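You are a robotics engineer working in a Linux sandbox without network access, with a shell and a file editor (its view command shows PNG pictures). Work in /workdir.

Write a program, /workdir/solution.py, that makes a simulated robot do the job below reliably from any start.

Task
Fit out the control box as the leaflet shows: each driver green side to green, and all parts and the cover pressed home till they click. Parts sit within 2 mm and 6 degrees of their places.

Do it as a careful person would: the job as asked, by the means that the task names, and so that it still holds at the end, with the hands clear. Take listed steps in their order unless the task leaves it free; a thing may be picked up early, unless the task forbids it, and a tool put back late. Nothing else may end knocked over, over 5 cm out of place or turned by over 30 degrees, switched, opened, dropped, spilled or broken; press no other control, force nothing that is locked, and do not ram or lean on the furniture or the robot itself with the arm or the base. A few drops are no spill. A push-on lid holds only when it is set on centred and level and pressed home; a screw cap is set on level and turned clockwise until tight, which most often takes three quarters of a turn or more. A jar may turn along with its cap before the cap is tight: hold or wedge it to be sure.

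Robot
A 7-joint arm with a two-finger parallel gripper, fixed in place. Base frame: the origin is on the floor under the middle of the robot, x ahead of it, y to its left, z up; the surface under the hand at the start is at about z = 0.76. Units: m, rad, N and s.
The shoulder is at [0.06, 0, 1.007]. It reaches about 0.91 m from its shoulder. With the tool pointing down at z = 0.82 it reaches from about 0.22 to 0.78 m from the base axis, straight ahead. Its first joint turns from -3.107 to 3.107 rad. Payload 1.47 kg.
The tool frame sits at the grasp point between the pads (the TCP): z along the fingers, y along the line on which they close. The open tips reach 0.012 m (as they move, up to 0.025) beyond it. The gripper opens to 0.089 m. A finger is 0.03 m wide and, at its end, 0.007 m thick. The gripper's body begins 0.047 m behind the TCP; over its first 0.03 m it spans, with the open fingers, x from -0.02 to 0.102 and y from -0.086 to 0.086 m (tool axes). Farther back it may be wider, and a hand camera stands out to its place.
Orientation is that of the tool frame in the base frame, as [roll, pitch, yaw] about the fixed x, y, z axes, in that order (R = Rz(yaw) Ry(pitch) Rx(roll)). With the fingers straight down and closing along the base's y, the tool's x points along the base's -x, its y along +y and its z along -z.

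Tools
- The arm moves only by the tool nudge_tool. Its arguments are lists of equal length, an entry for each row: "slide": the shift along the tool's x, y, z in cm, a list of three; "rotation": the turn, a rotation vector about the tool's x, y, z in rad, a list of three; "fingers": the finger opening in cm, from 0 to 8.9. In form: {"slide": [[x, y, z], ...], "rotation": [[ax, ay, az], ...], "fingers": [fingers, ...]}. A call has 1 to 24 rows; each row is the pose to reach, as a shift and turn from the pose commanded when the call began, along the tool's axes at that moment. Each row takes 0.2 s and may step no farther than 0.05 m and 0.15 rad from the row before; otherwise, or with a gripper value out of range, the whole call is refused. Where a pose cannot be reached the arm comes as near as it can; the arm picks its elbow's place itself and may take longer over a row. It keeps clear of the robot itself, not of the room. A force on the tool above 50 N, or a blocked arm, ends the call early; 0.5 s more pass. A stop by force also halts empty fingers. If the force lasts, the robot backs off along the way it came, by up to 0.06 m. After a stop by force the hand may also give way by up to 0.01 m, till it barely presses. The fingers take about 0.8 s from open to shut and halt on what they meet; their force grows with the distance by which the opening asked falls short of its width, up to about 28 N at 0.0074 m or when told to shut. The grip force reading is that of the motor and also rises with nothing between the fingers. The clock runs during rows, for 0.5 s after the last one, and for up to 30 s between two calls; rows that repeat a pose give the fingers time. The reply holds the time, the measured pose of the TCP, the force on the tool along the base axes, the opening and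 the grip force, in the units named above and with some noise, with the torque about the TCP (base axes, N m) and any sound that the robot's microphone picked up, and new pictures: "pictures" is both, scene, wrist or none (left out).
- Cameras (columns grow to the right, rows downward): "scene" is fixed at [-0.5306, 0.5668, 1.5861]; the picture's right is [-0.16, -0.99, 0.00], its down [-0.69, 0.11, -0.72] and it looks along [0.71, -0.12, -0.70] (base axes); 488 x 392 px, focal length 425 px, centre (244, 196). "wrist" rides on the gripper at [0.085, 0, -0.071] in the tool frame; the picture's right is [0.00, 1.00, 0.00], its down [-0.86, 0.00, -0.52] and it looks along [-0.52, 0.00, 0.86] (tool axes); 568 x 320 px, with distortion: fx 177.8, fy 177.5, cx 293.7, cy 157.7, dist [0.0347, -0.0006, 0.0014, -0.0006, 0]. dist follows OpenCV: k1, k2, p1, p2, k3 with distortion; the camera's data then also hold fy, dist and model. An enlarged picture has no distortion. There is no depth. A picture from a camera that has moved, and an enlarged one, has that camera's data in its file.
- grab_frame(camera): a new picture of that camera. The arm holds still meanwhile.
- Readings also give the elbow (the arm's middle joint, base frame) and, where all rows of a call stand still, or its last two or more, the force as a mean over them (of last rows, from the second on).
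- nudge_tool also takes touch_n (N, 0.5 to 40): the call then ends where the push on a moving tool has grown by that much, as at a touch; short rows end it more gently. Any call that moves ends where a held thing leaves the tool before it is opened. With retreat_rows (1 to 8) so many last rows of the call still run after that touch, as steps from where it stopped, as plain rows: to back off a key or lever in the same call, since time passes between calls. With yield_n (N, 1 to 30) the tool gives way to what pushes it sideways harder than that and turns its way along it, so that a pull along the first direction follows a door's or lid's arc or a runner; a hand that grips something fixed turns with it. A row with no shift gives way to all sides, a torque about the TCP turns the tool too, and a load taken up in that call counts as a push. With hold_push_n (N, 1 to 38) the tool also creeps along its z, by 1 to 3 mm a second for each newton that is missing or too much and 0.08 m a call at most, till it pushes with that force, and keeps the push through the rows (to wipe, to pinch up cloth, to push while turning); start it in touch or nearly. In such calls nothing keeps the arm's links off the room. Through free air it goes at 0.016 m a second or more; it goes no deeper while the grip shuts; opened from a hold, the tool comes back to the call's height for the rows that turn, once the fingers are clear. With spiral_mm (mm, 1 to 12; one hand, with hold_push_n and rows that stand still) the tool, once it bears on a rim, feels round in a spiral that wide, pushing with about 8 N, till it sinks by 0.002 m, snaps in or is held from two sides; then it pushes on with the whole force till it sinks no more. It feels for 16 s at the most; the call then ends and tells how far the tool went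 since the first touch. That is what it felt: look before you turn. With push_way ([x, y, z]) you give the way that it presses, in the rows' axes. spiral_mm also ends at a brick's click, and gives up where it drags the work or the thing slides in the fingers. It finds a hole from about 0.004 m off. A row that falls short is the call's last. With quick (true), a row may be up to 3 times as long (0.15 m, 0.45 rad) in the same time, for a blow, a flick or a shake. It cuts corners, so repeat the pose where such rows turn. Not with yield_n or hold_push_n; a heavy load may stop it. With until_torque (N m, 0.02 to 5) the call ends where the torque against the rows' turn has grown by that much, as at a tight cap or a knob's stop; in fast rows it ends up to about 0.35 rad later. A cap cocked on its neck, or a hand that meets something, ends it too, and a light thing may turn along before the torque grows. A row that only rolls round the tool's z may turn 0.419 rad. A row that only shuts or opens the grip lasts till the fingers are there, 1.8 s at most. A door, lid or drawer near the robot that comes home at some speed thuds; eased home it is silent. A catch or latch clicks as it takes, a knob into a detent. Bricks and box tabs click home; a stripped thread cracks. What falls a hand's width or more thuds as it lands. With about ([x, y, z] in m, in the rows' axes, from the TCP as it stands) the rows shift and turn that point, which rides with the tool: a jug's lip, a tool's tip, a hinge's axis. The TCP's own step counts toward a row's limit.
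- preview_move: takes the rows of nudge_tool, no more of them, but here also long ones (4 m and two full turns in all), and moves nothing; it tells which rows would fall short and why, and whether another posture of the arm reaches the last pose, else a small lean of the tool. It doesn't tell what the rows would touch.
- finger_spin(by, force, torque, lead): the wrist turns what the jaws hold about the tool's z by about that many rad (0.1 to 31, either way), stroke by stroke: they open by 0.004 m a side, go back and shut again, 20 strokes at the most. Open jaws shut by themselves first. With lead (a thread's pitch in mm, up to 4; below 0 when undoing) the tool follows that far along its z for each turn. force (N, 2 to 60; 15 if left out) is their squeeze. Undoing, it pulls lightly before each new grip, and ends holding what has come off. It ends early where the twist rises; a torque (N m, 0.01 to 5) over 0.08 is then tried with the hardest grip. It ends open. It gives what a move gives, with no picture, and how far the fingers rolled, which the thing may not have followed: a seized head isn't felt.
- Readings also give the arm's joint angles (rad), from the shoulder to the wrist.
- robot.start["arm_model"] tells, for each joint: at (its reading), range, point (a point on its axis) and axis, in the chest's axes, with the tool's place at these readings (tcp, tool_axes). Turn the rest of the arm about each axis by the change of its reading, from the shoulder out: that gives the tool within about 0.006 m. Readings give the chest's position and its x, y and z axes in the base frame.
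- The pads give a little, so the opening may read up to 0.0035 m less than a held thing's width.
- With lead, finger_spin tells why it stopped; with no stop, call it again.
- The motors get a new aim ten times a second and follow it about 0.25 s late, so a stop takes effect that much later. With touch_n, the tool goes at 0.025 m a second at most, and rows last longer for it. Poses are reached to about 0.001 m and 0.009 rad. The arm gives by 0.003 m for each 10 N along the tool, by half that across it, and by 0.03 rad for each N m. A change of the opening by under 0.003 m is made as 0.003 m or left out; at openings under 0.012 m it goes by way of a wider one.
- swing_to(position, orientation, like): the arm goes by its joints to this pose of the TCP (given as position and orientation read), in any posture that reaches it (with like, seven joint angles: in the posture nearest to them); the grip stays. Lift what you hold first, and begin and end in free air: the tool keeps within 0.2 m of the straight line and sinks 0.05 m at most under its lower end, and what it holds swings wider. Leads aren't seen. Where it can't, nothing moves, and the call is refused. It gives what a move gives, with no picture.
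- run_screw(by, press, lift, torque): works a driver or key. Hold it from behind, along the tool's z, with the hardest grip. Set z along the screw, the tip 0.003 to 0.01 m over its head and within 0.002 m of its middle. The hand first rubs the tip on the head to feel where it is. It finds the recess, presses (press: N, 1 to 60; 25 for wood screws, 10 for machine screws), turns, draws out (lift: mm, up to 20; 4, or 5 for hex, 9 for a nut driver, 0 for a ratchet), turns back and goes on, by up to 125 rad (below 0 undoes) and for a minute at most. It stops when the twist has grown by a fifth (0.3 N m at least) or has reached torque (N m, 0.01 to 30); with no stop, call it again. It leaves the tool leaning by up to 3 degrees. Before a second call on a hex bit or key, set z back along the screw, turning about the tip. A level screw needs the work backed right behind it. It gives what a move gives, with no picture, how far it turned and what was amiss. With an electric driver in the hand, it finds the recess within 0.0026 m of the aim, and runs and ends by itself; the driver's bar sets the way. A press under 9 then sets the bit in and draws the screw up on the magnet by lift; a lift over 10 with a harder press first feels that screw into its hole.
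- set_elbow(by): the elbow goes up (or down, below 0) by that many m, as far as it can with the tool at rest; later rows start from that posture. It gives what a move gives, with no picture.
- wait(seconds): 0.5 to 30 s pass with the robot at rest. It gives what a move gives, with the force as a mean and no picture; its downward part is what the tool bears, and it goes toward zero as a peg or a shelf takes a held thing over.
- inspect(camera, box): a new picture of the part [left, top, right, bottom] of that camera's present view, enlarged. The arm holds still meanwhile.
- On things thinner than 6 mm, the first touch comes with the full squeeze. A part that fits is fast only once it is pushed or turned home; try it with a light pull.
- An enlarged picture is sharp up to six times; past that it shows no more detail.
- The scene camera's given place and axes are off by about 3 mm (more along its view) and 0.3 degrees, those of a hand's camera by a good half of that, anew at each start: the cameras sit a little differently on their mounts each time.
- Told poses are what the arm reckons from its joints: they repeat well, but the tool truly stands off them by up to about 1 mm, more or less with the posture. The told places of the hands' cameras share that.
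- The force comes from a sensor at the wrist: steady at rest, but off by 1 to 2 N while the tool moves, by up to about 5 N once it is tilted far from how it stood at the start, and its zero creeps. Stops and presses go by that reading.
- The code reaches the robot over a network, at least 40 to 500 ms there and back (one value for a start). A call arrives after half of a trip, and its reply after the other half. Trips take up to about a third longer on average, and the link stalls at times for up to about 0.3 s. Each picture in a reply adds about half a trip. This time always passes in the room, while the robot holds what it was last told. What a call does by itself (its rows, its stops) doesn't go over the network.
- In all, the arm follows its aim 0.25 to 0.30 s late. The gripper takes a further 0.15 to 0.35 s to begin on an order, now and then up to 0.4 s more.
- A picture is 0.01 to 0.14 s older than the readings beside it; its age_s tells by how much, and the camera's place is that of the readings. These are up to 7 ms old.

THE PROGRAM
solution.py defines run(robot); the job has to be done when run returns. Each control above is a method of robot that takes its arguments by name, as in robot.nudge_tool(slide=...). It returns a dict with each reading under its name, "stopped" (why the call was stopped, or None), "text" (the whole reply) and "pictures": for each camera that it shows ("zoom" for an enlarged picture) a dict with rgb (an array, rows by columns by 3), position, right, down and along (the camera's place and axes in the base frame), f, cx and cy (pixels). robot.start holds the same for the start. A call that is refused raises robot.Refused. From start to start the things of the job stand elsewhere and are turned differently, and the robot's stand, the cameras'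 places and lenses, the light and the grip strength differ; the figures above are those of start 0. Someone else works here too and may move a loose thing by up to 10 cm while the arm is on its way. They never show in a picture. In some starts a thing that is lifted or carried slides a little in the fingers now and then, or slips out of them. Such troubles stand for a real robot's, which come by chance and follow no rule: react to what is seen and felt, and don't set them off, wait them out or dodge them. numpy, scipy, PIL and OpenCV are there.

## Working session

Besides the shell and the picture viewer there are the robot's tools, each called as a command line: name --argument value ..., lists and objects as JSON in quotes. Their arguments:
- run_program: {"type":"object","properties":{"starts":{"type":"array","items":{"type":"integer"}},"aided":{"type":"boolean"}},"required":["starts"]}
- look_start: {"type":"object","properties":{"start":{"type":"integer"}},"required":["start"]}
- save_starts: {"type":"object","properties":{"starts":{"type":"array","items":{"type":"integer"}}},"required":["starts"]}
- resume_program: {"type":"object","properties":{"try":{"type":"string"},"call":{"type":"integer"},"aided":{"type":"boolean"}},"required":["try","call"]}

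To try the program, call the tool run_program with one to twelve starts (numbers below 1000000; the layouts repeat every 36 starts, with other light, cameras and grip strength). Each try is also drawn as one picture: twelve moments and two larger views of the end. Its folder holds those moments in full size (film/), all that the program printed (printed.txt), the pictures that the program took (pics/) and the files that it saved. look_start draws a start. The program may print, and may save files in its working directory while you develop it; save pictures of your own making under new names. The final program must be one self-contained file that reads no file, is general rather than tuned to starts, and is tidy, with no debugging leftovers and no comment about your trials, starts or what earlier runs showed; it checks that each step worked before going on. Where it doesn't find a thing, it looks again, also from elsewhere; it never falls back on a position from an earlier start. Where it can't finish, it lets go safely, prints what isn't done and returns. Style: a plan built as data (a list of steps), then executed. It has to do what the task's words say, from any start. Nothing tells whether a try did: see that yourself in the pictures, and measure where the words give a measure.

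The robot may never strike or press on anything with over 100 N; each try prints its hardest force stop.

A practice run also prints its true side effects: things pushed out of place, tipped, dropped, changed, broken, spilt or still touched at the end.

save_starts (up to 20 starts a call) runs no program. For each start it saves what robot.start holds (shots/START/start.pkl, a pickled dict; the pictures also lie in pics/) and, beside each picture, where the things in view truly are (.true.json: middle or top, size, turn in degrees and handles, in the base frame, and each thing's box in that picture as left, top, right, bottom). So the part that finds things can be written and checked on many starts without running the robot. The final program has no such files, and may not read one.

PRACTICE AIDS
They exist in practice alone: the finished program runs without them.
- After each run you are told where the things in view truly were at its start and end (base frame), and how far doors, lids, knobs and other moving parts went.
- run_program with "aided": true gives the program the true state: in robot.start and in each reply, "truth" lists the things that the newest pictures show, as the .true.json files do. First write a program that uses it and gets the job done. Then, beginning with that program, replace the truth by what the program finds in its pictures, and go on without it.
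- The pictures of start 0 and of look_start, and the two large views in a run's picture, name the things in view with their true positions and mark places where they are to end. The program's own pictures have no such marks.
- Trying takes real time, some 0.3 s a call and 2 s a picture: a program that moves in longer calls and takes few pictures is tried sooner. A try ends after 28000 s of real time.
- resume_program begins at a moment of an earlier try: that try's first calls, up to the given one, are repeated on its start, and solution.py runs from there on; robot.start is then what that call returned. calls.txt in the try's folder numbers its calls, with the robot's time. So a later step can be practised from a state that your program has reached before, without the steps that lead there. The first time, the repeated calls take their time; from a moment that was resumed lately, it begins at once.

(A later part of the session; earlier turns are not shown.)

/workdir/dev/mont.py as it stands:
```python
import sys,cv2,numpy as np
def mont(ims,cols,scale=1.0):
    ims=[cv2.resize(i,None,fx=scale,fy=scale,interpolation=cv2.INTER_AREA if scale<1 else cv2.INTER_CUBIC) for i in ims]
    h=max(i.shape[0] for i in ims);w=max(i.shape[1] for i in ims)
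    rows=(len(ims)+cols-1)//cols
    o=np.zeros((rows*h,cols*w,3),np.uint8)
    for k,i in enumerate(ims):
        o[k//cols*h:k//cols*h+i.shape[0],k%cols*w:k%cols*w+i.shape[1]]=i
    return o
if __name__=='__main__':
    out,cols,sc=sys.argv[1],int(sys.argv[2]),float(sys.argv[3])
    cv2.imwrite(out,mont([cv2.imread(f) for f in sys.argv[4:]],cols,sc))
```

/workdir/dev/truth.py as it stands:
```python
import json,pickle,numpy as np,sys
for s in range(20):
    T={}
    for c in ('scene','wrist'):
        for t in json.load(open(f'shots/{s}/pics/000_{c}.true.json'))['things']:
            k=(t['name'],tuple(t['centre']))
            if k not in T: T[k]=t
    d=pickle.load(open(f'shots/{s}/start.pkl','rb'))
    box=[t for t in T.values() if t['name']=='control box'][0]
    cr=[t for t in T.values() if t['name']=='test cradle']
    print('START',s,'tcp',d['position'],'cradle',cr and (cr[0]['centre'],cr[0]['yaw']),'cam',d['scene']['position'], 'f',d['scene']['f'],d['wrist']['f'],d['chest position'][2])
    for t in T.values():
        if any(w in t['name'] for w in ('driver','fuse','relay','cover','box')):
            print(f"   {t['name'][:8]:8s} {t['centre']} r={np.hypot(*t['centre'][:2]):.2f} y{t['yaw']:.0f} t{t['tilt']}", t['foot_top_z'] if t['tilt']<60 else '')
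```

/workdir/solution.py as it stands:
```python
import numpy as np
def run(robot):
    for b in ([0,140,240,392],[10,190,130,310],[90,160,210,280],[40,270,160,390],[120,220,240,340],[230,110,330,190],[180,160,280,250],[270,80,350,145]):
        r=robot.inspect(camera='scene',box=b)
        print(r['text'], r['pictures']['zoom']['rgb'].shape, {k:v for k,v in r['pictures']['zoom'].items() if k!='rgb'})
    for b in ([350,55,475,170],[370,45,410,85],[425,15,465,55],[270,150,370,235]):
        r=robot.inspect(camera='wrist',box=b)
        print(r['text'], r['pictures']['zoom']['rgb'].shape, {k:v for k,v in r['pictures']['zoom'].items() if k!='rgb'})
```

```bash
cd /workdir && sed -i "s/d\['scene'\]/d['pictures']['scene']/g; s/d\['wrist'\]/d['pictures']['wrist']/g" dev/truth.py && python3 dev/truth.py
```

```text
START 0 tcp [0.4543, 0.0872, 1.0089] cradle ([0.682, 0.386, 0.776], -45.0) cam [-0.5306  0.5668  1.5861] f 424.7 177.8 1.007
   control  [0.481, 0.289, 0.774] r=0.56 y-41 t0 [0.76, 0.787]
   motor dr [0.391, 0.234, 0.767] r=0.46 y50 t102 
   motor dr [0.159, 0.446, 0.767] r=0.47 y176 t102 
   motor dr [0.563, 0.233, 0.767] r=0.61 y171 t102 
   extruder [0.354, 0.297, 0.767] r=0.46 y59 t102 
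   ten-amp  [0.47, 0.438, 0.762] r=0.64 y22 t87 
   bed rela [0.362, 0.533, 0.768] r=0.64 y76 t90 
   fan cove [0.644, 0.138, 0.789] r=0.66 y122 t0 [0.76, 0.819]
START 1 tcp [0.3829, -0.2598, 1.0602] cradle [] cam [-0.1015  1.2377  1.7035] f 538.5 177.8 1.0069
   control  [0.605, 0.101, 0.774] r=0.61 y-93 t0 [0.76, 0.787]
   motor dr [0.691, 0.312, 0.767] r=0.76 y-78 t102 
   motor dr [0.495, 0.101, 0.767] r=0.51 y134 t102 
   motor dr [0.505, 0.243, 0.767] r=0.56 y16 t102 
   extruder [0.719, 0.209, 0.767] r=0.75 y-1 t102 
   ten-amp  [0.474, 0.002, 0.762] r=0.47 y174 t87 
   twenty-a [0.496, 0.046, 0.762] r=0.50 y161 t87 
   bed rela [0.716, 0.266, 0.768] r=0.76 y14 t90 
   fan cove [0.577, -0.121, 0.789] r=0.59 y59 t0 [0.76, 0.819]
START 2 tcp [0.3903, -0.2127, 1.0959] cradle [] cam [-0.0269  0.9461  1.4484] f 452.5 177.8 1.0069
   control  [0.611, 0.025, 0.774] r=0.61 y75 t0 [0.76, 0.787]
   motor dr [0.477, 0.246, 0.767] r=0.54 y-27 t102 
   motor dr [0.659, 0.267, 0.767] r=0.71 y-96 t102 
   motor dr [0.69, 0.193, 0.767] r=0.72 y-14 t102 
   extruder [0.509, 0.32, 0.767] r=0.60 y17 t102 
   ten-amp  [0.529, 0.136, 0.762] r=0.55 y-22 t87 
   twenty-a [0.592, 0.213, 0.767] r=0.63 y71 t87 
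   bed rela [0.477, 0.068, 0.768] r=0.48 y-152 t90 
   fan cove [0.567, -0.178, 0.789] r=0.59 y102 t0 [0.76, 0.819]
START 3 tcp [0.4853, 0.0638, 1.0171] cradle [] cam [0.0741 0.7056 1.6339] f 438.0 177.8 1.0071
   control  [0.672, 0.05, 0.774] r=0.67 y178 t0 [0.76, 0.787]
   motor dr [0.557, 0.244, 0.767] r=0.61 y-48 t102 
   motor dr [0.691, 0.317, 0.771] r=0.76 y35 t84 
   motor dr [0.736, 0.246, 0.767] r=0.78 y-122 t102 
   extruder [0.771, -0.071, 0.767] r=0.77 y107 t102 
   ten-amp  [0.688, 0.28, 0.767] r=0.74 y48 t87 
   twenty-a [0.52, -0.004, 0.762] r=0.52 y128 t87 
   bed rela [0.558, 0.099, 0.768] r=0.57 y-37 t90 
   fan cove [0.613, -0.121, 0.789] r=0.62 y-163 t0 [0.76, 0.819]
   driver b [0.805, 0.24, 0.764] r=0.84 y-82 t0 [0.76, 0.768]
START 4 tcp [0.4291, -0.1731, 1.0836] cradle [] cam [-0.1114  0.7046  1.4781] f 435.9 177.8 1.007
   control  [0.708, -0.085, 0.774] r=0.71 y0 t0 [0.76, 0.787]
   motor dr [0.683, 0.192, 0.772] r=0.71 y137 t102 
   motor dr [0.647, 0.087, 0.771] r=0.65 y-61 t99 
   motor dr [0.781, 0.151, 0.767] r=0.80 y-114 t102 
   extruder [0.63, -0.005, 0.767] r=0.63 y-100 t102 
   ten-amp  [0.588, -0.15, 0.762] r=0.61 y-169 t87 
   twenty-a [0.587, 0.177, 0.762] r=0.61 y51 t87 
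   bed rela [0.715, 0.011, 0.768] r=0.72 y13 t90 
   fan cove [0.713, -0.294, 0.789] r=0.77 y99 t0 [0.76, 0.819]
START 5 tcp [0.3565, 0.3861, 1.0785] cradle [] cam [-1.3000e-03 -4.3790e-01  1.3043e+00] f 515.6 177.8 1.0069
   control  [0.621, 0.073, 0.774] r=0.63 y-158 t0 [0.76, 0.787]
   motor dr [0.571, 0.243, 0.767] r=0.62 y13 t102 
   motor dr [0.637, 0.226, 0.772] r=0.68 y-37 t102 
   motor dr [0.542, 0.294, 0.767] r=0.62 y-113 t102 
   extruder [0.764, 0.275, 0.767] r=0.81 y-10 t102 
   ten-amp  [0.713, 0.272, 0.762] r=0.76 y140 t87 
   twenty-a [0.537, 0.214, 0.762] r=0.58 y23 t87 
   bed rela [0.723, 0.196, 0.768] r=0.75 y-47 t90 
   fan cove [0.59, -0.112, 0.789] r=0.60 y-79 t0 [0.76, 0.819]
START 6 tcp [0.3828, 0.3723, 1.0742] cradle [] cam [-0.0641 -0.5484  1.1919] f 526.8 177.8 1.007
   control  [0.512, 0.115, 0.774] r=0.52 y-16 t0 [0.76, 0.787]
   motor dr [0.528, 0.36, 0.772] r=0.64 y165 t102 
   motor dr [0.456, 0.243, 0.767] r=0.52 y-71 t102 
   motor dr [0.643, 0.179, 0.767] r=0.67 y-8 t102 
   extruder [0.431, 0.319, 0.767] r=0.54 y112 t102 
   ten-amp  [0.599, 0.029, 0.762] r=0.60 y56 t87 
   twenty-a [0.514, 0.01, 0.762] r=0.51 y-169 t87 
   bed rela [0.638, 0.275, 0.768] r=0.69 y-115 t90 
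   fan cove [0.492, -0.154, 0.789] r=0.52 y80 t0 [0.76, 0.819]
   control  [0.53, 0.62, 0.893] r=0.82 y-83 t0 [0.76, 1.025]
START 7 tcp [0.4526, 0.2836, 1.0287] cradle [] cam [-0.0761  0.847   1.5202] f 457.2 177.8 1.007
   control  [0.539, -0.037, 0.774] r=0.54 y168 t0 [0.76, 0.787]
   motor dr [0.652, 0.064, 0.767] r=0.66 y-112 t102 
   motor dr [0.501, 0.312, 0.767] r=0.59 y-156 t102 
   motor dr [0.672, 0.287, 0.767] r=0.73 y127 t102 
   extruder [0.476, 0.245, 0.767] r=0.54 y-149 t102 
   ten-amp  [0.642, -0.063, 0.762] r=0.65 y119 t87 
   twenty-a [0.482, 0.146, 0.762] r=0.50 y121 t87 
   bed rela [0.588, 0.064, 0.768] r=0.59 y60 t90 
   fan cove [0.535, -0.276, 0.789] r=0.60 y84 t0 [0.76, 0.819]
   control  [0.597, 0.593, 0.893] r=0.84 y-89 t0 [0.76, 1.025]
   driver b [0.755, 0.24, 0.764] r=0.79 y-82 t0 [0.76, 0.768]
START 8 tcp [0.3718, -0.0872, 1.0753] cradle [] cam [0.177  0.55   1.7512] f 491.4 177.8 1.007
   control  [0.649, -0.056, 0.774] r=0.65 y-172 t0 [0.76, 0.787]
   motor dr [0.744, -0.152, 0.767] r=0.76 y-148 t102 
   motor dr [0.766, -0.065, 0.767] r=0.77 y-105 t102 
   motor dr [0.59, 0.113, 0.767] r=0.60 y-168 t102 
   extruder [0.765, -0.011, 0.767] r=0.77 y-26 t102 
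   ten-amp  [0.604, -0.187, 0.762] r=0.63 y-2 t87 
   twenty-a [0.606, 0.051, 0.762] r=0.61 y41 t87 
   bed rela [0.689, 0.088, 0.773] r=0.69 y-152 t90 
   fan cove [0.662, -0.301, 0.789] r=0.73 y-80 t0 [0.76, 0.819]
START 9 tcp [0.4625, 0.0082, 1.0107] cradle [] cam [-0.0743 -0.6369  1.2853] f 461.8 177.8 1.007
   control  [0.658, -0.097, 0.774] r=0.67 y-107 t0 [0.76, 0.787]
   motor dr [0.536, 0.031, 0.767] r=0.54 y-19 t102 
   motor dr [0.743, 0.211, 0.767] r=0.77 y-27 t102 
   motor dr [0.592, 0.027, 0.767] r=0.59 y-63 t102 
   extruder [0.552, -0.092, 0.767] r=0.56 y63 t102 
   ten-amp  [0.571, 0.089, 0.762] r=0.58 y-6 t87 
   twenty-a [0.753, 0.111, 0.762] r=0.76 y26 t87 
   bed rela [0.714, 0.02, 0.768] r=0.71 y27 t90 
   fan cove [0.658, -0.339, 0.789] r=0.74 y163 t0 [0.76, 0.819]
   driver b [0.805, 0.14, 0.764] r=0.82 y-82 t0 [0.76, 0.768]
START 10 tcp [0.4017, -0.0076, 1.1109] cradle [] cam [-0.0376  1.0959  1.608 ] f 538.5 177.8 1.007
   control  [0.75, -0.023, 0.774] r=0.75 y-101 t0 [0.76, 0.787]
   motor dr [0.629, 0.015, 0.767] r=0.63 y-77 t102 
   motor dr [0.65, 0.242, 0.767] r=0.69 y-141 t102 
   motor dr [0.654, 0.104, 0.767] r=0.66 y-26 t102 
   extruder [0.735, 0.087, 0.772] r=0.74 y29 t102 
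   twenty-a [0.643, -0.098, 0.762] r=0.65 y135 t87 
   bed rela [0.843, 0.103, 0.768] r=0.85 y-149 t90 
   fan cove [0.716, -0.225, 0.789] r=0.75 y-107 t0 [0.76, 0.819]
START 11 tcp [0.4705, 0.0883, 1.0666] cradle [] cam [0.1115 0.8368 1.6676] f 410.9 177.8 1.007
   control  [0.586, 0.058, 0.774] r=0.59 y-3 t0 [0.76, 0.787]
   motor dr [0.683, 0.345, 0.767] r=0.77 y77 t102 
   motor dr [0.475, 0.361, 0.767] r=0.60 y-108 t102 
   motor dr [0.712, -0.065, 0.767] r=0.71 y89 t102 
   extruder [0.488, 0.058, 0.767] r=0.49 y-16 t102 
   ten-amp  [0.697, 0.216, 0.762] r=0.73 y-74 t87 
   twenty-a [0.534, 0.265, 0.767] r=0.60 y27 t87 
   bed rela [0.544, 0.377, 0.768] r=0.66 y121 t90 
   fan cove [0.58, -0.103, 0.789] r=0.59 y-76 t0 [0.76, 0.819]
START 12 tcp [0.3894, 0.0403, 1.0805] cradle [] cam [-0.0431  0.8411  1.4837] f 487.9 177.8 1.0071
   control  [0.608, -0.053, 0.774] r=0.61 y90 t0 [0.76, 0.787]
   motor dr [0.693, 0.135, 0.767] r=0.71 y-170 t102 
   motor dr [0.506, 0.132, 0.767] r=0.52 y-3 t102 
   motor dr [0.583, 0.111, 0.772] r=0.59 y-32 t102 
   extruder [0.642, 0.048, 0.77] r=0.64 y-98 t114 
   ten-amp  [0.7, -0.009, 0.762] r=0.70 y-8 t87 
   twenty-a [0.486, 0.033, 0.762] r=0.49 y99 t87 
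   bed rela [0.52, -0.113, 0.768] r=0.53 y-67 t90 
   fan cove [0.586, -0.29, 0.789] r=0.65 y-41 t0 [0.76, 0.819]
START 13 tcp [0.3547, -0.2969, 1.1054] cradle [] cam [-0.1547  0.9837  1.718 ] f 538.5 177.8 1.0071
   control  [0.607, -0.06, 0.774] r=0.61 y-90 t0 [0.76, 0.787]
   motor dr [0.767, -0.045, 0.767] r=0.77 y63 t102 
   motor dr [0.52, 0.033, 0.767] r=0.52 y40 t102 
   motor dr [0.519, 0.111, 0.767] r=0.53 y17 t102 
   extruder [0.493, 0.218, 0.767] r=0.54 y78 t102 
   ten-amp  [0.703, 0.144, 0.762] r=0.72 y38 t87 
   twenty-a [0.586, -0.194, 0.762] r=0.62 y175 t87 
   bed rela [0.494, -0.04, 0.768] r=0.50 y123 t90 
   fan cove [0.558, -0.325, 0.789] r=0.65 y-21 t0 [0.76, 0.819]
START 14 tcp [0.5321, -0.0466, 1.0154] cradle ([0.855, -0.11, 0.776], -90.0) cam [0.1137 0.8796 1.5031] f 440.5 177.8 1.007
   control  [0.67, 0.004, 0.774] r=0.67 y-90 t0 [0.76, 0.787]
   motor dr [0.526, 0.038, 0.767] r=0.53 y149 t102 
   motor dr [0.736, 0.173, 0.767] r=0.76 y131 t102 
   motor dr [0.534, 0.13, 0.767] r=0.55 y-138 t102 
   extruder [0.619, -0.126, 0.767] r=0.63 y-105 t102 
   ten-amp  [0.576, -0.018, 0.762] r=0.58 y31 t87 
   twenty-a [0.551, 0.247, 0.762] r=0.60 y-136 t87 
   bed rela [0.535, 0.201, 0.768] r=0.57 y-171 t90 
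   fan cove [0.625, -0.244, 0.789] r=0.67 y-106 t0 [0.76, 0.819]
START 15 tcp [0.394, -0.2429, 1.079] cradle [] cam [0.0617 1.0301 1.3002] f 461.5 177.8 1.0071
   control  [0.607, -0.023, 0.774] r=0.61 y3 t0 [0.76, 0.787]
   motor dr [0.675, 0.091, 0.767] r=0.68 y-114 t102 
   motor dr [0.578, 0.093, 0.767] r=0.59 y-52 t102 
   motor dr [0.614, 0.093, 0.767] r=0.62 y139 t102 
   extruder [0.674, 0.238, 0.767] r=0.71 y-57 t102 
   ten-amp  [0.468, 0.032, 0.762] r=0.47 y-104 t87 
   twenty-a [0.702, 0.182, 0.762] r=0.73 y71 t87 
   bed rela [0.5, 0.268, 0.768] r=0.57 y51 t90 
   fan cove [0.576, -0.192, 0.789] r=0.61 y38 t0 [0.76, 0.819]
START 16 tcp [0.4301, -0.3165, 1.0205] cradle [] cam [-0.022  -0.6404  1.2339] f 509.9 177.8 1.0069
   control  [0.556, 0.08, 0.774] r=0.56 y-76 t0 [0.76, 0.787]
   motor dr [0.587, 0.199, 0.771] r=0.62 y-43 t88 
   motor dr [0.44, -0.026, 0.767] r=0.44 y-105 t102 
   motor dr [0.638, 0.304, 0.767] r=0.71 y15 t102 
   extruder [0.53, 0.369, 0.772] r=0.65 y115 t102 
   ten-amp  [0.593, 0.235, 0.767] r=0.64 y0 t108 
   twenty-a [0.46, 0.171, 0.762] r=0.49 y-83 t87 
   bed rela [0.447, 0.244, 0.768] r=0.51 y-153 t90 
   fan cove [0.557, -0.215, 0.789] r=0.60 y96 t0 [0.76, 0.819]
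START 17 tcp [0.4234, 0.1658, 1.0526] cradle [] cam [0.0497 0.79   1.5585] f 472.8 177.8 1.007
   control  [0.581, -0.133, 0.774] r=0.60 y-95 t0 [0.76, 0.787]
   motor dr [0.542, 0.028, 0.767] r=0.54 y158 t102 
   motor dr [0.673, -0.008, 0.767] r=0.67 y-37 t102 
   motor dr [0.695, -0.063, 0.767] r=0.70 y-68 t102 
   extruder [0.609, 0.003, 0.767] r=0.61 y163 t102 
   ten-amp  [0.536, 0.086, 0.762] r=0.54 y79 t87 
   twenty-a [0.726, 0.14, 0.762] r=0.74 y151 t87 
   bed rela [0.727, -0.001, 0.768] r=0.73 y-177 t90 
   fan cove [0.622, -0.373, 0.789] r=0.73 y27 t0 [0.76, 0.819]
START 18 tcp [0.454, 0.0273, 1.0493] cradle ([0.755, -0.06, 0.776], -90.0) cam [-0.0907  0.729   1.6195] f 456.4 177.8 1.0071
   control  [0.581, 0.031, 0.774] r=0.58 y-85 t0 [0.76, 0.787]
   motor dr [0.655, 0.271, 0.768] r=0.71 y120 t119 
   motor dr [0.45, 0.251, 0.767] r=0.52 y10 t102 
   motor dr [0.529, 0.336, 0.768] r=0.63 y69 t80 
   extruder [0.443, 0.326, 0.767] r=0.55 y78 t102 
   ten-amp  [0.499, 0.023, 0.762] r=0.50 y-58 t87 
   twenty-a [0.424, 0.008, 0.762] r=0.42 y-180 t87 
   bed rela [0.629, 0.216, 0.768] r=0.67 y59 t90 
   fan cove [0.535, -0.232, 0.789] r=0.58 y109 t0 [0.76, 0.819]
START 19 tcp [0.3806, 0.0934, 1.1124] cradle [] cam [ 0.0832 -0.7115  1.19  ] f 508.2 177.8 1.007
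   control  [0.723, -0.121, 0.774] r=0.73 y-91 t0 [0.76, 0.787]
   motor dr [0.778, -0.014, 0.767] r=0.78 y-97 t102 
   motor dr [0.589, -0.029, 0.767] r=0.59 y-77 t102 
   motor dr [0.795, 0.163, 0.767] r=0.81 y71 t102 
   extruder [0.648, 0.001, 0.772] r=0.65 y135 t102 
   ten-amp  [0.6, -0.069, 0.762] r=0.60 y-9 t87 
   twenty-a [0.775, 0.048, 0.762] r=0.78 y-64 t87 
   bed rela [0.601, 0.184, 0.768] r=0.63 y91 t90 
   fan cove [0.705, -0.293, 0.789] r=0.76 y-105 t0 [0.76, 0.819]
```

```bash
cd /workdir && cat > dev/lib0.py <<'E'
import numpy as np, cv2, pickle, json
from scipy.spatial.transform import Rotation as Rot
np.set_printoptions(precision=4,suppress=True,linewidth=160)
def rotv(v): return Rot.from_rotvec(v).as_matrix()
def rz(a): return rotv([0,0,a])
def ry(a): return rotv([0,a,0])
def rx(a): return rotv([a,0,0])
DOWN=np.diag([-1.,1,-1])
CAM=np.array([0.085,0,-0.071])
def tool(yaw,tilt=0):
    "tilt>0: camera high"
    return rz(yaw)@ry(-tilt)@DOWN
class Arm:
    def __init__(s,robot):
        s.r=robot; s.take(robot.start); s.w=8.9; s.n=0
    def take(s,r):
        s.last=r
        if 'position' in r:
            s.p=np.array(r['position']); s.R=Rot.from_euler('xyz',r['orientation']).as_matrix()
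        return r
    def move(s,p=None,R=None,w=None,step=0.04,astep=0.14,hold=0,**k):
        p=s.p if p is None else np.array(p,float); R=s.R if R is None else R
        if w is not None: s.w=w
        while True:
            d=s.R.T@(p-s.p); rv=Rot.from_matrix(s.R.T@R).as_rotvec()
            n=max(1,int(np.ceil(max(np.linalg.norm(d)/step,np.linalg.norm(rv)/astep))))
            fr=[min(1,i/n) for i in range(1,n+1+hold)][:24]
            r=s.take(s.r.nudge_tool(slide=[list(d*f*100) for f in fr],rotation=[list(rv*f) for f in fr],fingers=[s.w]*len(fr),**k))
            if fr[-1]==1 or r['stopped']: break
        if r['stopped']: print('STOPPED',r['stopped'])
        return r
    def zoom(s,pt,size,cam='wrist',base=None):
        c=base or s.r.grab_frame(camera=cam)['pictures'][cam]
        d=np.array(pt)-c['position']; z=d@c['along']
        x,y=d@c['right']/z,d@c['down']/z
        k=1+0.0347*(x*x+y*y) if cam=='wrist' else 1
        u=c['cx']+c['f']*x*k; v=c['cy']+c['f']*y*k; h=size/2*c['f']/z
        H,W=c['rgb'].shape[:2]
        b=[max(0,u-h),max(0,v-h),min(W,u+h),min(H,v+h)]
        return s.r.inspect(camera=cam,box=[int(round(a)) for a in b])['pictures']['zoom']
def find(T,name): return [t for t in T if name in t['name']]
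E
cat > dev/e1.py <<'E'
def run(robot):
    a=Arm(robot); T=robot.start['truth']
    print(json.dumps(T)[:1500])
    box=find(T,'control box')[0]; c=np.array(box['centre'])
    # camera straight down over the box
    for yaw,tilt,h in ((0,0.54,0.17),(1.5,0.0,0.15),(-1.5,0.0,0.15),(0,-0.3,0.12)):
        R=tool(yaw,tilt); al=R@np.array([-0.52,0,0.86])
        r=a.move(c-al*(h+0.03)-R@CAM,R,pictures='wrist')
        print(r['text'])
        base=r['pictures']['wrist']
        a.zoom(c,0.14,base=base)
        for dx in (-0.035,0.035):
            for dy in (-0.02,0.02):
                a.zoom(c+rz(np.radians(box['yaw']))@[dx,dy,0],0.05,base=base)
    # fingers
    r=a.move([0.45,0.2,1.0],tool(0,0),pictures='both')
    sc=r['pictures']['scene']
    for w in (8.9,2.0,0):
        r=a.move(w=w,hold=5,pictures='wrist'); print(r['text'])
        a.zoom(a.p,0.14,'scene',sc)
        a.zoom(a.p,0.07,'wrist',r['pictures']['wrist'])
E
cat dev/lib0.py dev/e1.py > solution.py
```

```text
(no output)
```

run_program --starts '[1]' --aided true

```text
start 1: the program ran to its end; ended at 39 s after 34 calls; force stops 0; side effects: none; picture: runs/004_start1/film.png
truly, at the start (base frame, m): control box middle [0.605, 0.101, 0.774], turned -93.0 degrees; motor driver middle [0.691, 0.312, 0.767], turned -78.0 degrees; motor driver middle [0.495, 0.101, 0.767], turned 134.0 degrees; motor driver middle [0.505, 0.243, 0.767], turned 16.0 degrees; extruder driver middle [0.719, 0.209, 0.767], turned -1.0 degrees; ten-amp fuse middle [0.474, 0.002, 0.762], turned 174.0 degrees; twenty-amp fuse middle [0.496, 0.046, 0.762], turned 161.0 degrees; bed relay middle [0.716, 0.266, 0.768], turned 14.0 degrees; fan cover middle [0.577, -0.121, 0.789], turned 59.0 degrees
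truly, at the end (base frame, m): control box middle [0.605, 0.101, 0.774], turned -93.0 degrees; motor driver middle [0.691, 0.312, 0.767], turned -78.0 degrees; motor driver middle [0.495, 0.101, 0.767], turned 134.0 degrees; motor driver middle [0.505, 0.243, 0.767], turned 16.0 degrees; extruder driver middle [0.719, 0.209, 0.767], turned -1.0 degrees; ten-amp fuse middle [0.474, 0.002, 0.762], turned 174.0 degrees; twenty-amp fuse middle [0.496, 0.046, 0.762], turned 161.0 degrees; bed relay middle [0.716, 0.266, 0.768], turned 14.0 degrees; fan cover middle [0.577, -0.121, 0.789], turned 59.0 degrees; antistatic holder middle [0.592, 0.29, 0.766], turned -90.0 degrees; flux brush middle [0.715, 0.09, 0.769], turned -90.0 degrees; lithium cell middle [0.748, 0.169, 0.769], turned -85.0 degrees; driver board middle [0.755, 0.29, 0.764], turned -82.0 degrees; test cradle clamp middle [0.8, 0.057, 0.847], turned to 105.0 degrees (shut 0.0, open 105.0); lithium cell middle [0.811, 0.159, 0.769], turned -85.0 degrees; solder reel middle [0.762, 0.39, 0.796], turned -90.0 degrees
truly, parts that move: test cradle clamp turns from 0 (shut) to 105 (open) degrees: 105 at the start, 105 to 105 on the way, 105 at the end
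, 1.0069]
chest axes: [[1.0, 0.0, 0.0], [0.0, 1.0, 0.0], [0.0, 0.0, 1.0]]
clock: 16.6
position: [0.6039, 0.1025, 0.8579]
orientation: [3.14, 0.003, 2.679]
contact_force: [-0.1, 0.1, -0.3]
moment: [-0.02, -0.02, -0.01]
gripper_width: 0.0888
grip_force: 0.1
joint angles: [-1.922, -1.428, 1.436, 1.749, 1.408, 1.672, 3.056]
elbow: [0.208, 0.2531, 1.0561]
out of reach, approached as far as the arm can: row 15 (row 15: joint 7 at its end (1 is at the shoulder); short by 0.0 m and 0.087 rad)
joints allow a turn about the tool's z of: [0.0, -6.283]
chest position: [-0.0, -0.0, 1.0069]
chest axes: [[1.0, 0.0, 0.0], [0.0, 1.0, 0.0], [0.0, 0.0, 1.0]]
clock: 22.1
position: [0.6284, 0.1018, 0.8283]
orientation: [-3.14, -0.302, -3.14]
contact_force: [0.1, -0.2, -0.3]
moment: [0.02, 0.03, -0.01]
gripper_width: 0.0888
grip_force: 0.1
joint angles: [-2.285, -1.386, 1.602, 1.225, 1.271, 1.885, 2.752]
elbow: [0.289, 0.1831, 1.0591]
joints allow a turn about the tool's z of: [0.175, -6.109]
chest position: [-0.0, -0.0, 1.0069]
chest axes: [[1.0, 0.0, 0.0], [0.0, 1.0, 0.0], [0.0, 0.0, 1.0]]
clock: 30.2
position: [0.4513, 0.2007, 0.9988]
orientation: [-3.14, 0.0, 3.138]
contact_force: [0.0, -0.1, -0.2]
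mean force: [-0.07, -0.11, -0.07]
moment: [0.01, -0.02, -0.01]
gripper_width: 0.0888
grip_force: 0.0
joint angles: [-1.429, -1.339, 1.073, 1.967, 1.141, 1.916, 2.754]
elbow: [0.0659, 0.2829, 1.099]
joints allow a turn about the tool's z of: [0.349, -6.283]
chest position: [-0.0, -0.0, 1.0069]
chest axes: [[1.0, 0.0, 0.0], [0.0, 1.0, 0.0], [0.0, 0.0, 1.0]]
clock: 34.2
position: [0.4513, 0.2007, 0.9988]
orientation: [-3.14, 0.0, 3.138]
contact_force: [-0.3, -0.1, 0.1]
mean force: [-0.13, -0.16, -0.05]
moment: [-0.01, -0.07, -0.01]
gripper_width: 0.0199
grip_force: 0.0
joint angles: [-1.429, -1.339, 1.073, 1.967, 1.141, 1.916, 2.754]
elbow: [0.0659, 0.2829, 1.099]
joints allow a turn about the tool's z of: [0.349, -6.283]
chest position: [-0.0, -0.0, 1.0069]
chest axes: [[1.0, 0.0, 0.0], [0.0, 1.0, 0.0], [0.0, 0.0, 1.0]]
clock: 37.8
position: [0.4513, 0.2007, 0.9988]
orientation: [-3.14, 0.0, 3.138]
contact_force: [-0.1, -0.2, -0.1]
mean force: [-0.14, -0.14, -0.04]
moment: [0.02, -0.05, -0.01]
gripper_width: 0.0
grip_force: 22.4
joint angles: [-1.429, -1.339, 1.073, 1.967, 1.141, 1.916, 2.754]
elbow: [0.0659, 0.2829, 1.099]
joints allow a turn about the tool's z of: [0.349, -6.283]
chest position: [-0.0, -0.0, 1.0069]
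chest axes: [[1.0, 0.0, 0.0], [0.0, 1.0, 0.0], [0.0, 0.0, 1.0]]
```

```bash
cd /workdir && P=runs/004_start1/pics; ls $P/*.png | xargs -n1 basename | tr '\n' ' '; Z=($(ls $P/*zoom.png)); python3 dev/mont.py dev/m1.png 3 1.15 ${Z[@]:0:5} ${Z[5]} ${Z[@]:15:3};  python3 dev/mont.py dev/m2.png 3 1.15 ${Z[@]:20:6}; head -c 1500 runs/004_start1/printed.txt
```

```text
000_scene.png 000_wrist.png 001_wrist.png 002_zoom.png 003_zoom.png 004_zoom.png 005_zoom.png 007_zoom.png 008_wrist.png 009_zoom.png 010_zoom.png 011_zoom.png 013_zoom.png 014_zoom.png 015_wrist.png 017_zoom.png 018_zoom.png 019_zoom.png 020_zoom.png 021_zoom.png 022_wrist.png 024_zoom.png 025_zoom.png 026_zoom.png 027_zoom.png 028_zoom.png 029_scene.png 029_wrist.png 030_wrist.png 031_zoom.png 032_zoom.png 033_wrist.png 035_zoom.png 036_zoom.png 037_wrist.png 038_zoom.png 039_zoom.png [{"name": "control box", "centre": [0.605, 0.101, 0.774], "size": [0.14, 0.105, 0.027], "yaw": -93.0, "tilt": 0, "foot_top_z": [0.76, 0.787]}, {"name": "motor driver", "centre": [0.691, 0.312, 0.767], "size": [0.015, 0.02, 0.023], "yaw": -78.0, "tilt": 102, "foot_top_z": [0.757, 0.777]}, {"name": "motor driver", "centre": [0.495, 0.101, 0.767], "size": [0.015, 0.02, 0.023], "yaw": 134.0, "tilt": 102, "foot_top_z": [0.757, 0.777]}, {"name": "motor driver", "centre": [0.505, 0.243, 0.767], "size": [0.015, 0.02, 0.023], "yaw": 16.0, "tilt": 102, "foot_top_z": [0.757, 0.777]}, {"name": "extruder driver", "centre": [0.719, 0.209, 0.767], "size": [0.015, 0.02, 0.023], "yaw": -1.0, "tilt": 102, "foot_top_z": [0.757, 0.777]}, {"name": "ten-amp fuse", "centre": [0.474, 0.002, 0.762], "size": [0.005, 0.019, 0.018], "yaw": 174.0, "tilt": 87, "foot_top_z": [0.759, 0.765]}, {"name": "twenty-amp fuse", "centre": [0.496, 0.046, 0.762], "size":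 [0.005, 0.019, 0.018], "yaw": 161.0, "tilt": 87, "foot_top_z": [0.759, 0.765]}, {"name": "bed relay", "centre": [0.716, 0.266, 0.768], "size": [0.016, 0.022, 0.03], "yaw": 14.0, "tilt": 90, "foot_top_z": [0.76, 0.775]}, {"name": "fan cover", "centre": [0.577, -0.121, 0.789], "size": [0.14, 0.105, 0.059], "yaw": 59.0, "tilt": 0, "foot_top_z": [0.76, 0.819]}]
clock: 3.4
position: [0.5369, 0.1008, 0.8506]
orientation: [-3.141, 0.539, 3.14]
contact_force: [-0.2, -0.4, -0.3]
moment: [0.05, -0.05, 0.02]
gripper_width: 0.0888
grip_force: 0.0
joint angles: [-
```

View /workdir/dev/m1.png

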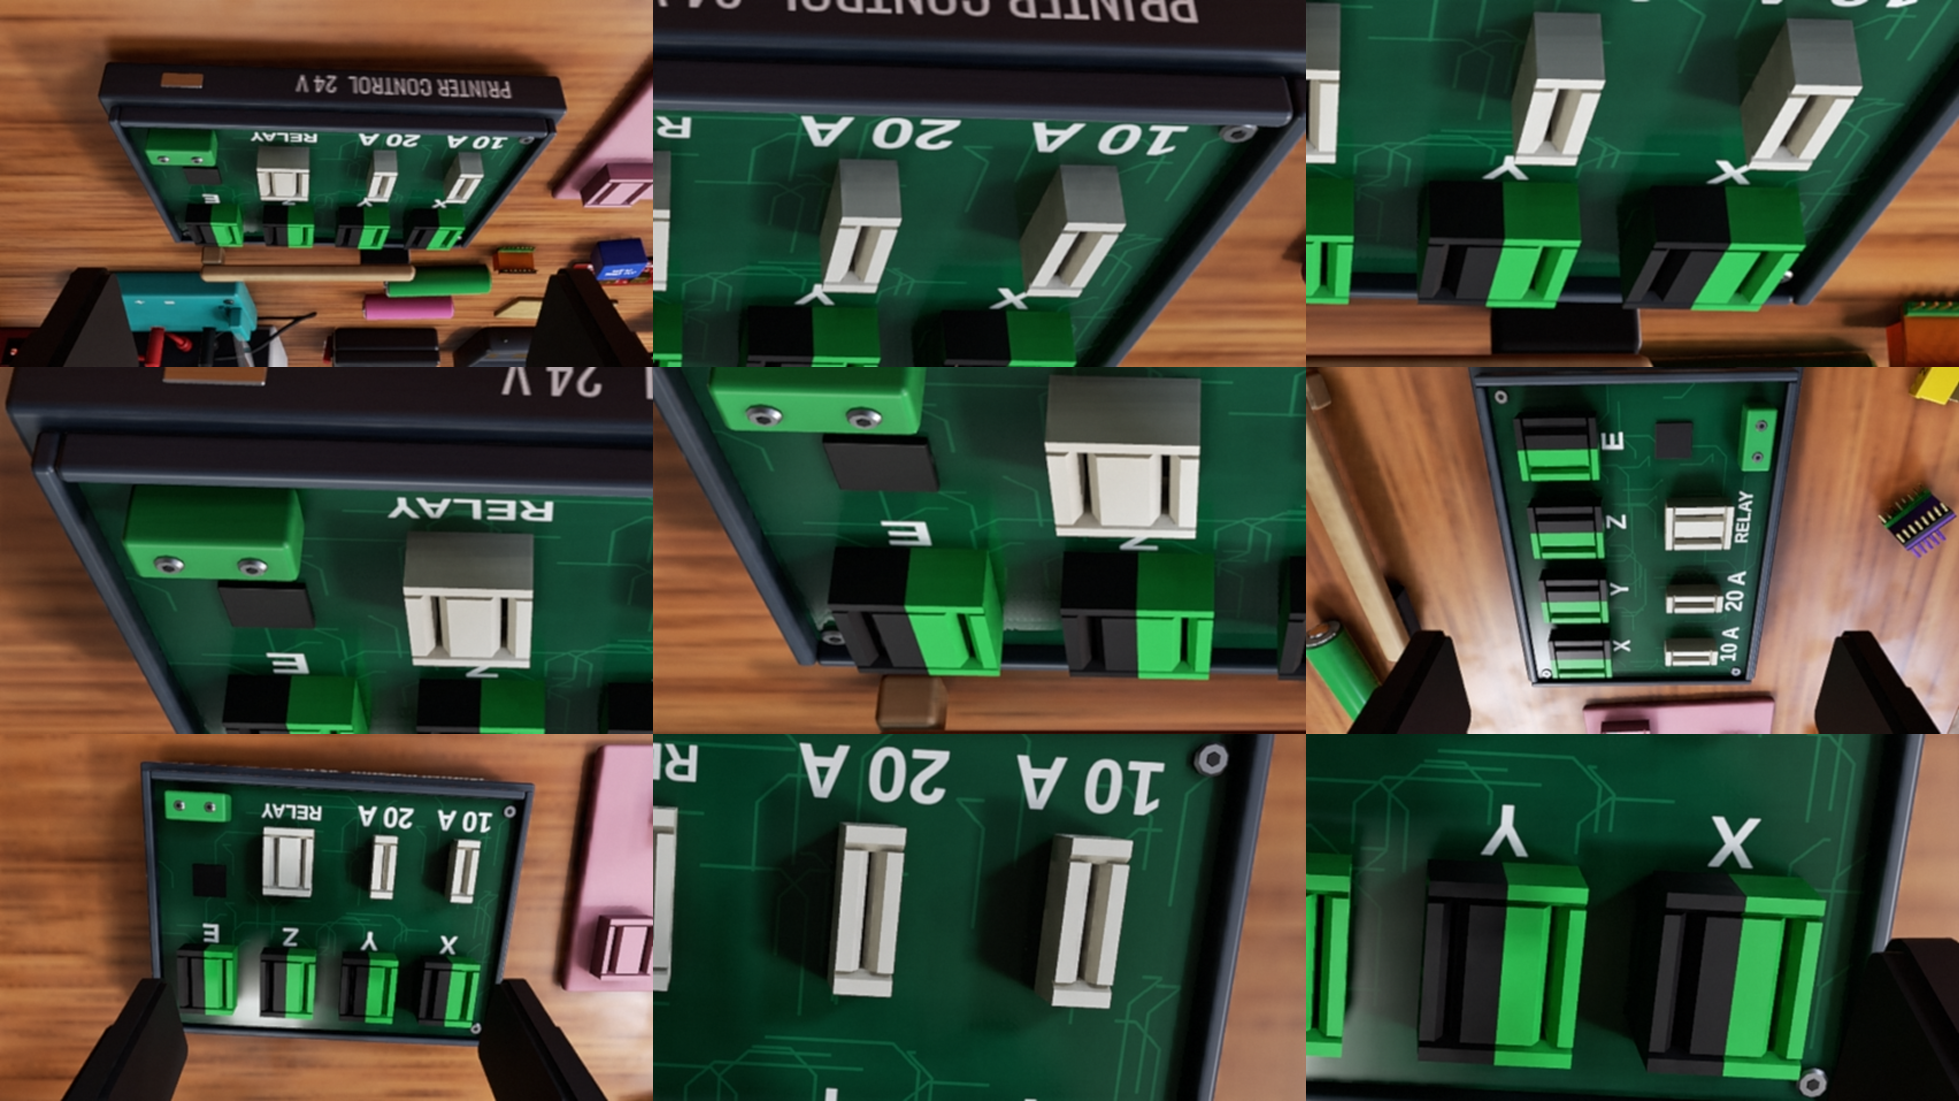

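View /workdir/dev/m2.png

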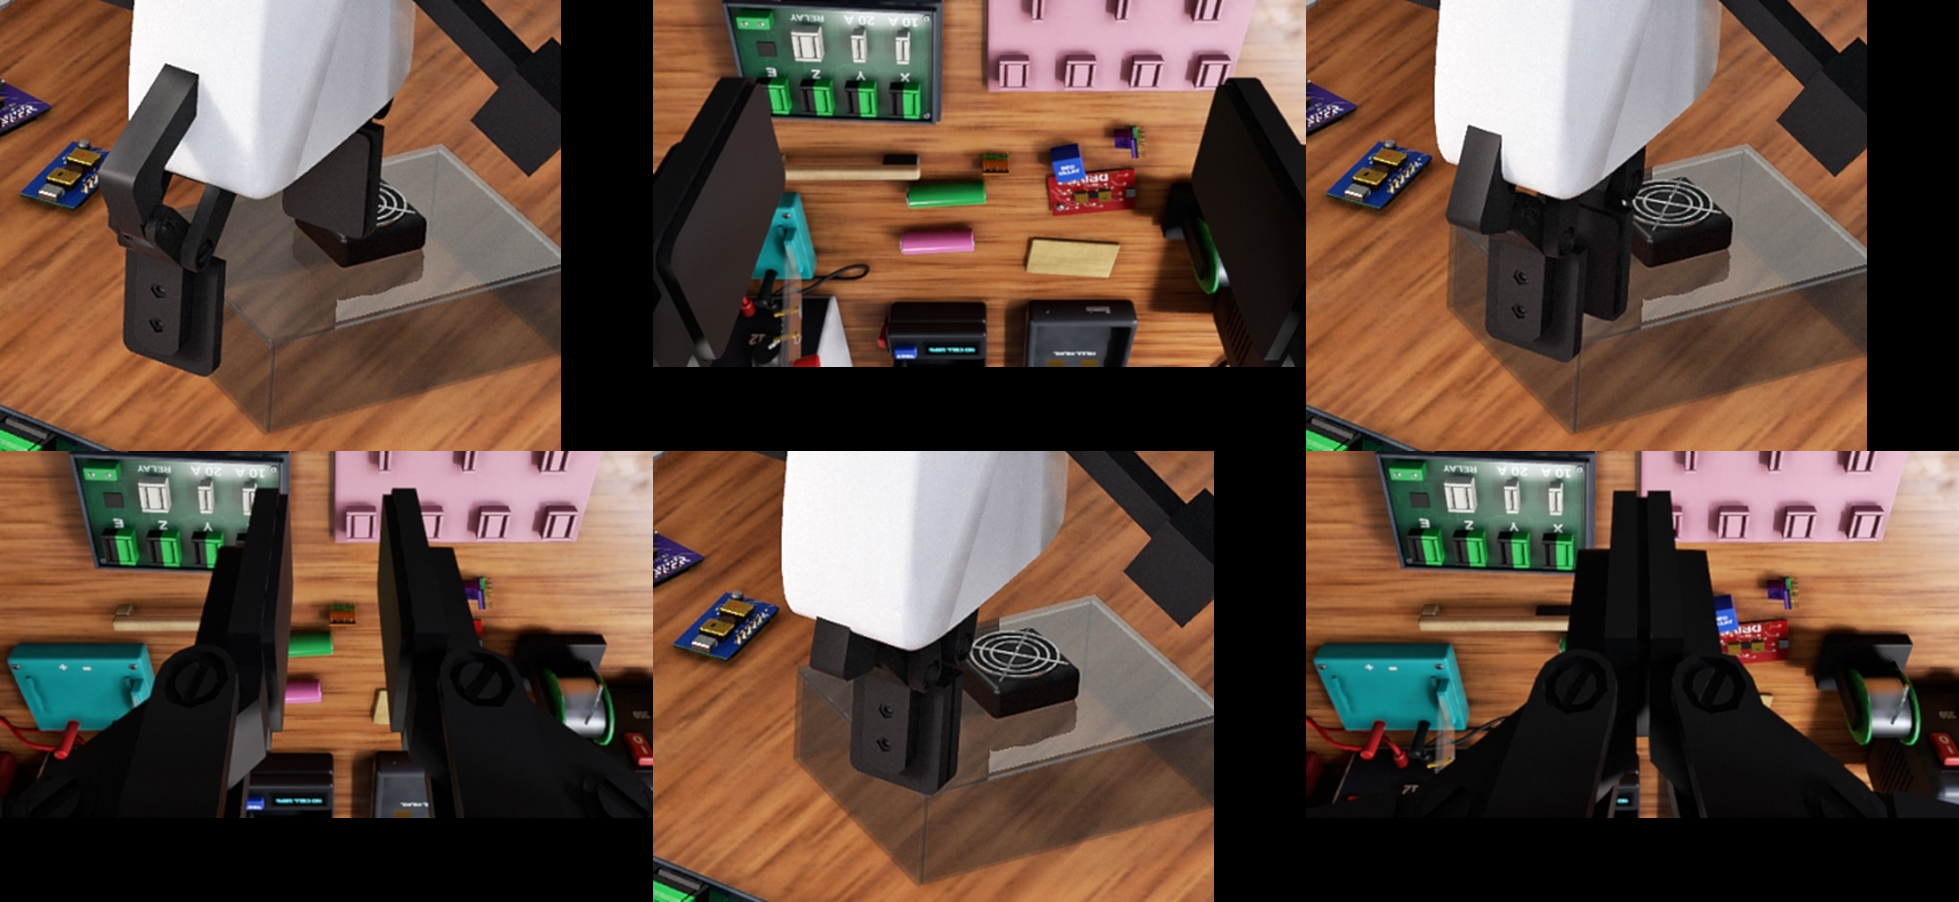

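```bash
cd /workdir && sed -i 's/return rz(yaw)@ry(-tilt)@DOWN/return rz(yaw)@ry(tilt)@DOWN/' dev/lib0.py && cat > dev/e2.py <<'E'
def run(robot):
    a=Arm(robot); T=robot.start['truth']
    def look(c,yaw,tilt,h,sizes):
        R=tool(yaw,tilt); al=R@np.array([-0.40,0,0.917])
        r=a.move(np.array(c)-al*h-R@CAM,R,pictures='wrist')
        print(r['position'],r['joint angles'],[l for l in r['text'].split('\n') if 'reach' in l])
        for s in sizes: a.zoom(c,s,base=r['pictures']['wrist'])
        allT.extend(r['truth'])
    allT=[]
    a.move([0.45,0.0,1.05],tool(1.5,0))
    a.move([0.45,0.0,1.05],tool(np.pi,0))
    items=[([0.505,0.243,0.767],0.045,0.15),([0.474,0.002,0.762],0.045,0.15),([0.496,0.046,0.762],0.045,0.15),([0.716,0.266,0.768],0.05,0.16),([0.577,-0.121,0.81],0.19,0.2),([0.605,0.101,0.78],0.16,0.19),([0.592,0.29,0.766],0.2,0.22)]
    for yaw,tilt in ((np.pi,0.4),(np.pi/2,0.0),(np.pi,-0.15),(1.5*np.pi,0.0)):
        a.move([0.5,0.0,1.0],tool(yaw,tilt))
        for c,s,h in items:
            look(c,yaw,tilt,h,[s] if s<0.1 else [s,s/2.5])
    a.move([0.5,0.0,1.05],tool(np.pi,0.2))
    for y in (-0.35,0,0.35):
        for x in (0.4,0.6):
            r=a.move([x,y,1.05],tool(np.pi,0.4),pictures='both'); allT.extend(r['truth'])
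    D={(t['name'],tuple(t['centre'])):t for t in allT}
    json.dump(list(D.values()),open('truth.json','w'))
E
cat dev/lib0.py dev/e2.py > solution.py
```

```text
(no output)
```

run_program --starts '[1]' --aided true

```text
start 1: the program ran to its end; ended at 133 s after 81 calls; force stops 0; side effects: none; picture: runs/005_start1/film.png
truly, at the start (base frame, m): control box middle [0.605, 0.101, 0.774], turned -93.0 degrees; motor driver middle [0.691, 0.312, 0.767], turned -78.0 degrees; motor driver middle [0.495, 0.101, 0.767], turned 134.0 degrees; motor driver middle [0.505, 0.243, 0.767], turned 16.0 degrees; extruder driver middle [0.719, 0.209, 0.767], turned -1.0 degrees; ten-amp fuse middle [0.474, 0.002, 0.762], turned 174.0 degrees; twenty-amp fuse middle [0.496, 0.046, 0.762], turned 161.0 degrees; bed relay middle [0.716, 0.266, 0.768], turned 14.0 degrees; fan cover middle [0.577, -0.121, 0.789], turned 59.0 degrees
truly, at the end (base frame, m): control box middle [0.605, 0.101, 0.774], turned -93.0 degrees; motor driver middle [0.691, 0.312, 0.767], turned -78.0 degrees; motor driver middle [0.495, 0.101, 0.767], turned 134.0 degrees; motor driver middle [0.505, 0.243, 0.767], turned 16.0 degrees; extruder driver middle [0.719, 0.209, 0.767], turned -1.0 degrees; ten-amp fuse middle [0.474, 0.002, 0.762], turned 174.0 degrees; twenty-amp fuse middle [0.496, 0.046, 0.762], turned 161.0 degrees; bed relay middle [0.716, 0.266, 0.768], turned 14.0 degrees; fan cover middle [0.577, -0.121, 0.789], turned 59.0 degrees; antistatic holder middle [0.592, 0.29, 0.766], turned -90.0 degrees; solder reel middle [0.762, 0.39, 0.796], turned -90.0 degrees; soldering station power switch middle [0.81, 0.446, 0.819], turned to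 -12.0 degrees (shut -12.0, open 12.0); driver board middle [0.755, 0.29, 0.764], turned -82.0 degrees; soldering station heat dial middle [0.806, 0.484, 0.788], turned to 0.0 degrees (shut 0.0, open 180.0); lithium cell middle [0.748, 0.169, 0.769], turned -85.0 degrees; control box leaflet middle [0.596, 0.67, 0.893], turned -89.0 degrees
truly, parts that move: test cradle clamp turns from 0 (shut) to 105 (open) degrees: 105 at the start, 105 to 105 on the way, 105 at the end; soldering station power switch turns from -12 (shut) to 12 (open) degrees: -12 at the start, -12 to -12 on the way, -12 at the end; soldering station heat dial turns from 0 (shut) to 180 (open) degrees: 0 at the start, 0 to 0 on the way, 0 at the end
[0.4557, 0.2433, 0.8179] [-0.038, 0.147, 0.579, 2.466, -0.965, 0.337, 1.408] []
[0.4257, 0.0016, 0.8138] [0.106, -0.154, -0.211, 2.923, -0.403, -0.031, 0.293] []
[0.446, 0.0453, 0.8132] [-0.106, -0.077, 0.113, 2.826, -0.604, -0.009, 0.611] []
[0.6688, 0.2657, 0.8302] [0.169, 0.632, 0.311, 1.712, -0.677, 0.545, 0.929] []
[0.5266, -0.1208, 0.9103] [-0.576, -0.094, 0.311, 2.461, 0.354, 0.396, -0.562] []
[0.557, 0.1014, 0.8709] [-0.38, 0.091, 0.567, 2.402, -0.433, 0.291, 0.572] []
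[0.5439, 0.2888, 0.8867] [-0.056, 0.29, 0.67, 2.091, -0.733, 0.604, 1.134] []
[0.5031, 0.2687, 0.8331] [-0.051, 0.408, 0.635, 2.011, -0.323, 0.826, 2.332] []
[0.474, 0.0272, 0.8299] [-0.442, 0.051, 0.508, 2.428, -0.049, 0.668, 1.676] []
[0.4954, 0.07, 0.8283] [-0.374, 0.145, 0.532, 2.33, -0.11, 0.693, 1.813] []
[0.7156, 0.2877, 0.8442] [0.286, 1.171, 0.408, 0.609, -0.38, 1.403, 2.093] []
[0.5789, -0.1169, 0.923] [-0.637, 0.269, 0.456, 1.862, -0.14, 1.04, 1.442] []
[0.6054, 0.1105, 0.8831] [-0.284, 0.428, 0.557, 1.799, -0.267, 0.993, 1.95] []
[0.5918, 0.2868, 0.898] [0.044, 0.581, 0.583, 1.543, -0.342, 1.115, 2.272] []
[0.4889, 0.2422, 0.8351] [-0.257, 0.478, 0.819, 1.967, -0.323, 1.002, 0.724] []
[0.459, 0.0018, 0.8309] [-0.784, 0.119, 0.791, 2.344, -0.105, 0.86, 0.08] []
[0.4816, 0.0448, 0.8319] [-0.726, 0.236, 0.843, 2.239, -0.202, 0.906, 0.255] []
[0.6933, 0.2544, 0.845] [0.283, 1.309, 0.529, 0.326, -0.447, 1.684, 0.449] ['out of reach, approached as far as the arm can: row 8 (row 8: the arm is stretched; short by 0.018 m and 0.0 rad)']
[0.5887, -0.1214, 0.9213] [-0.696, 0.459, 0.593, 1.621, -0.281, 1.293, -0.035] []
[0.6118, 0.1015, 0.8828] [-0.339, 0.592, 0.656, 1.578, -0.328, 1.244, 0.389] []
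[0.6144, 0.2899, 0.8959] [0.075, 0.824, 0.644, 1.166, -0.38, 1.414, 0.667] []
[0.5059, 0.2176, 0.8333] [-0.41, 0.429, 0.913, 2.094, -0.459, 0.831, -0.791] []
[0.4731, -0.0232, 0.8293] [-1.054, 0.08, 0.997, 2.431, -0.11, 0.67, -1.543] []
[0.4954, 0.0207, 0.828] [-0.962, 0.209, 1.012, 2.344, -0.284, 0.705, -1.311] []
[0.7164, 0.2459, 0.8448] [0.075, 1.089, 0.66, 0.855, -0.59, 1.344, -1.002] []
[0.5773, -0.1261, 0.9215] [-1.023, 0.367, 0.881, 1.855, -0.316, 1.066, -1.592] []
[0.6047, 0.0923, 0.8825] [-0.579, 0.513, 0.871, 1.812, -0.452, 1.03, -1.103] []
[0.5921, 0.2932, 0.8964] [-0.11, 0.689, 0.836, 1.506, -0.532, 1.185, -0.759] []
```

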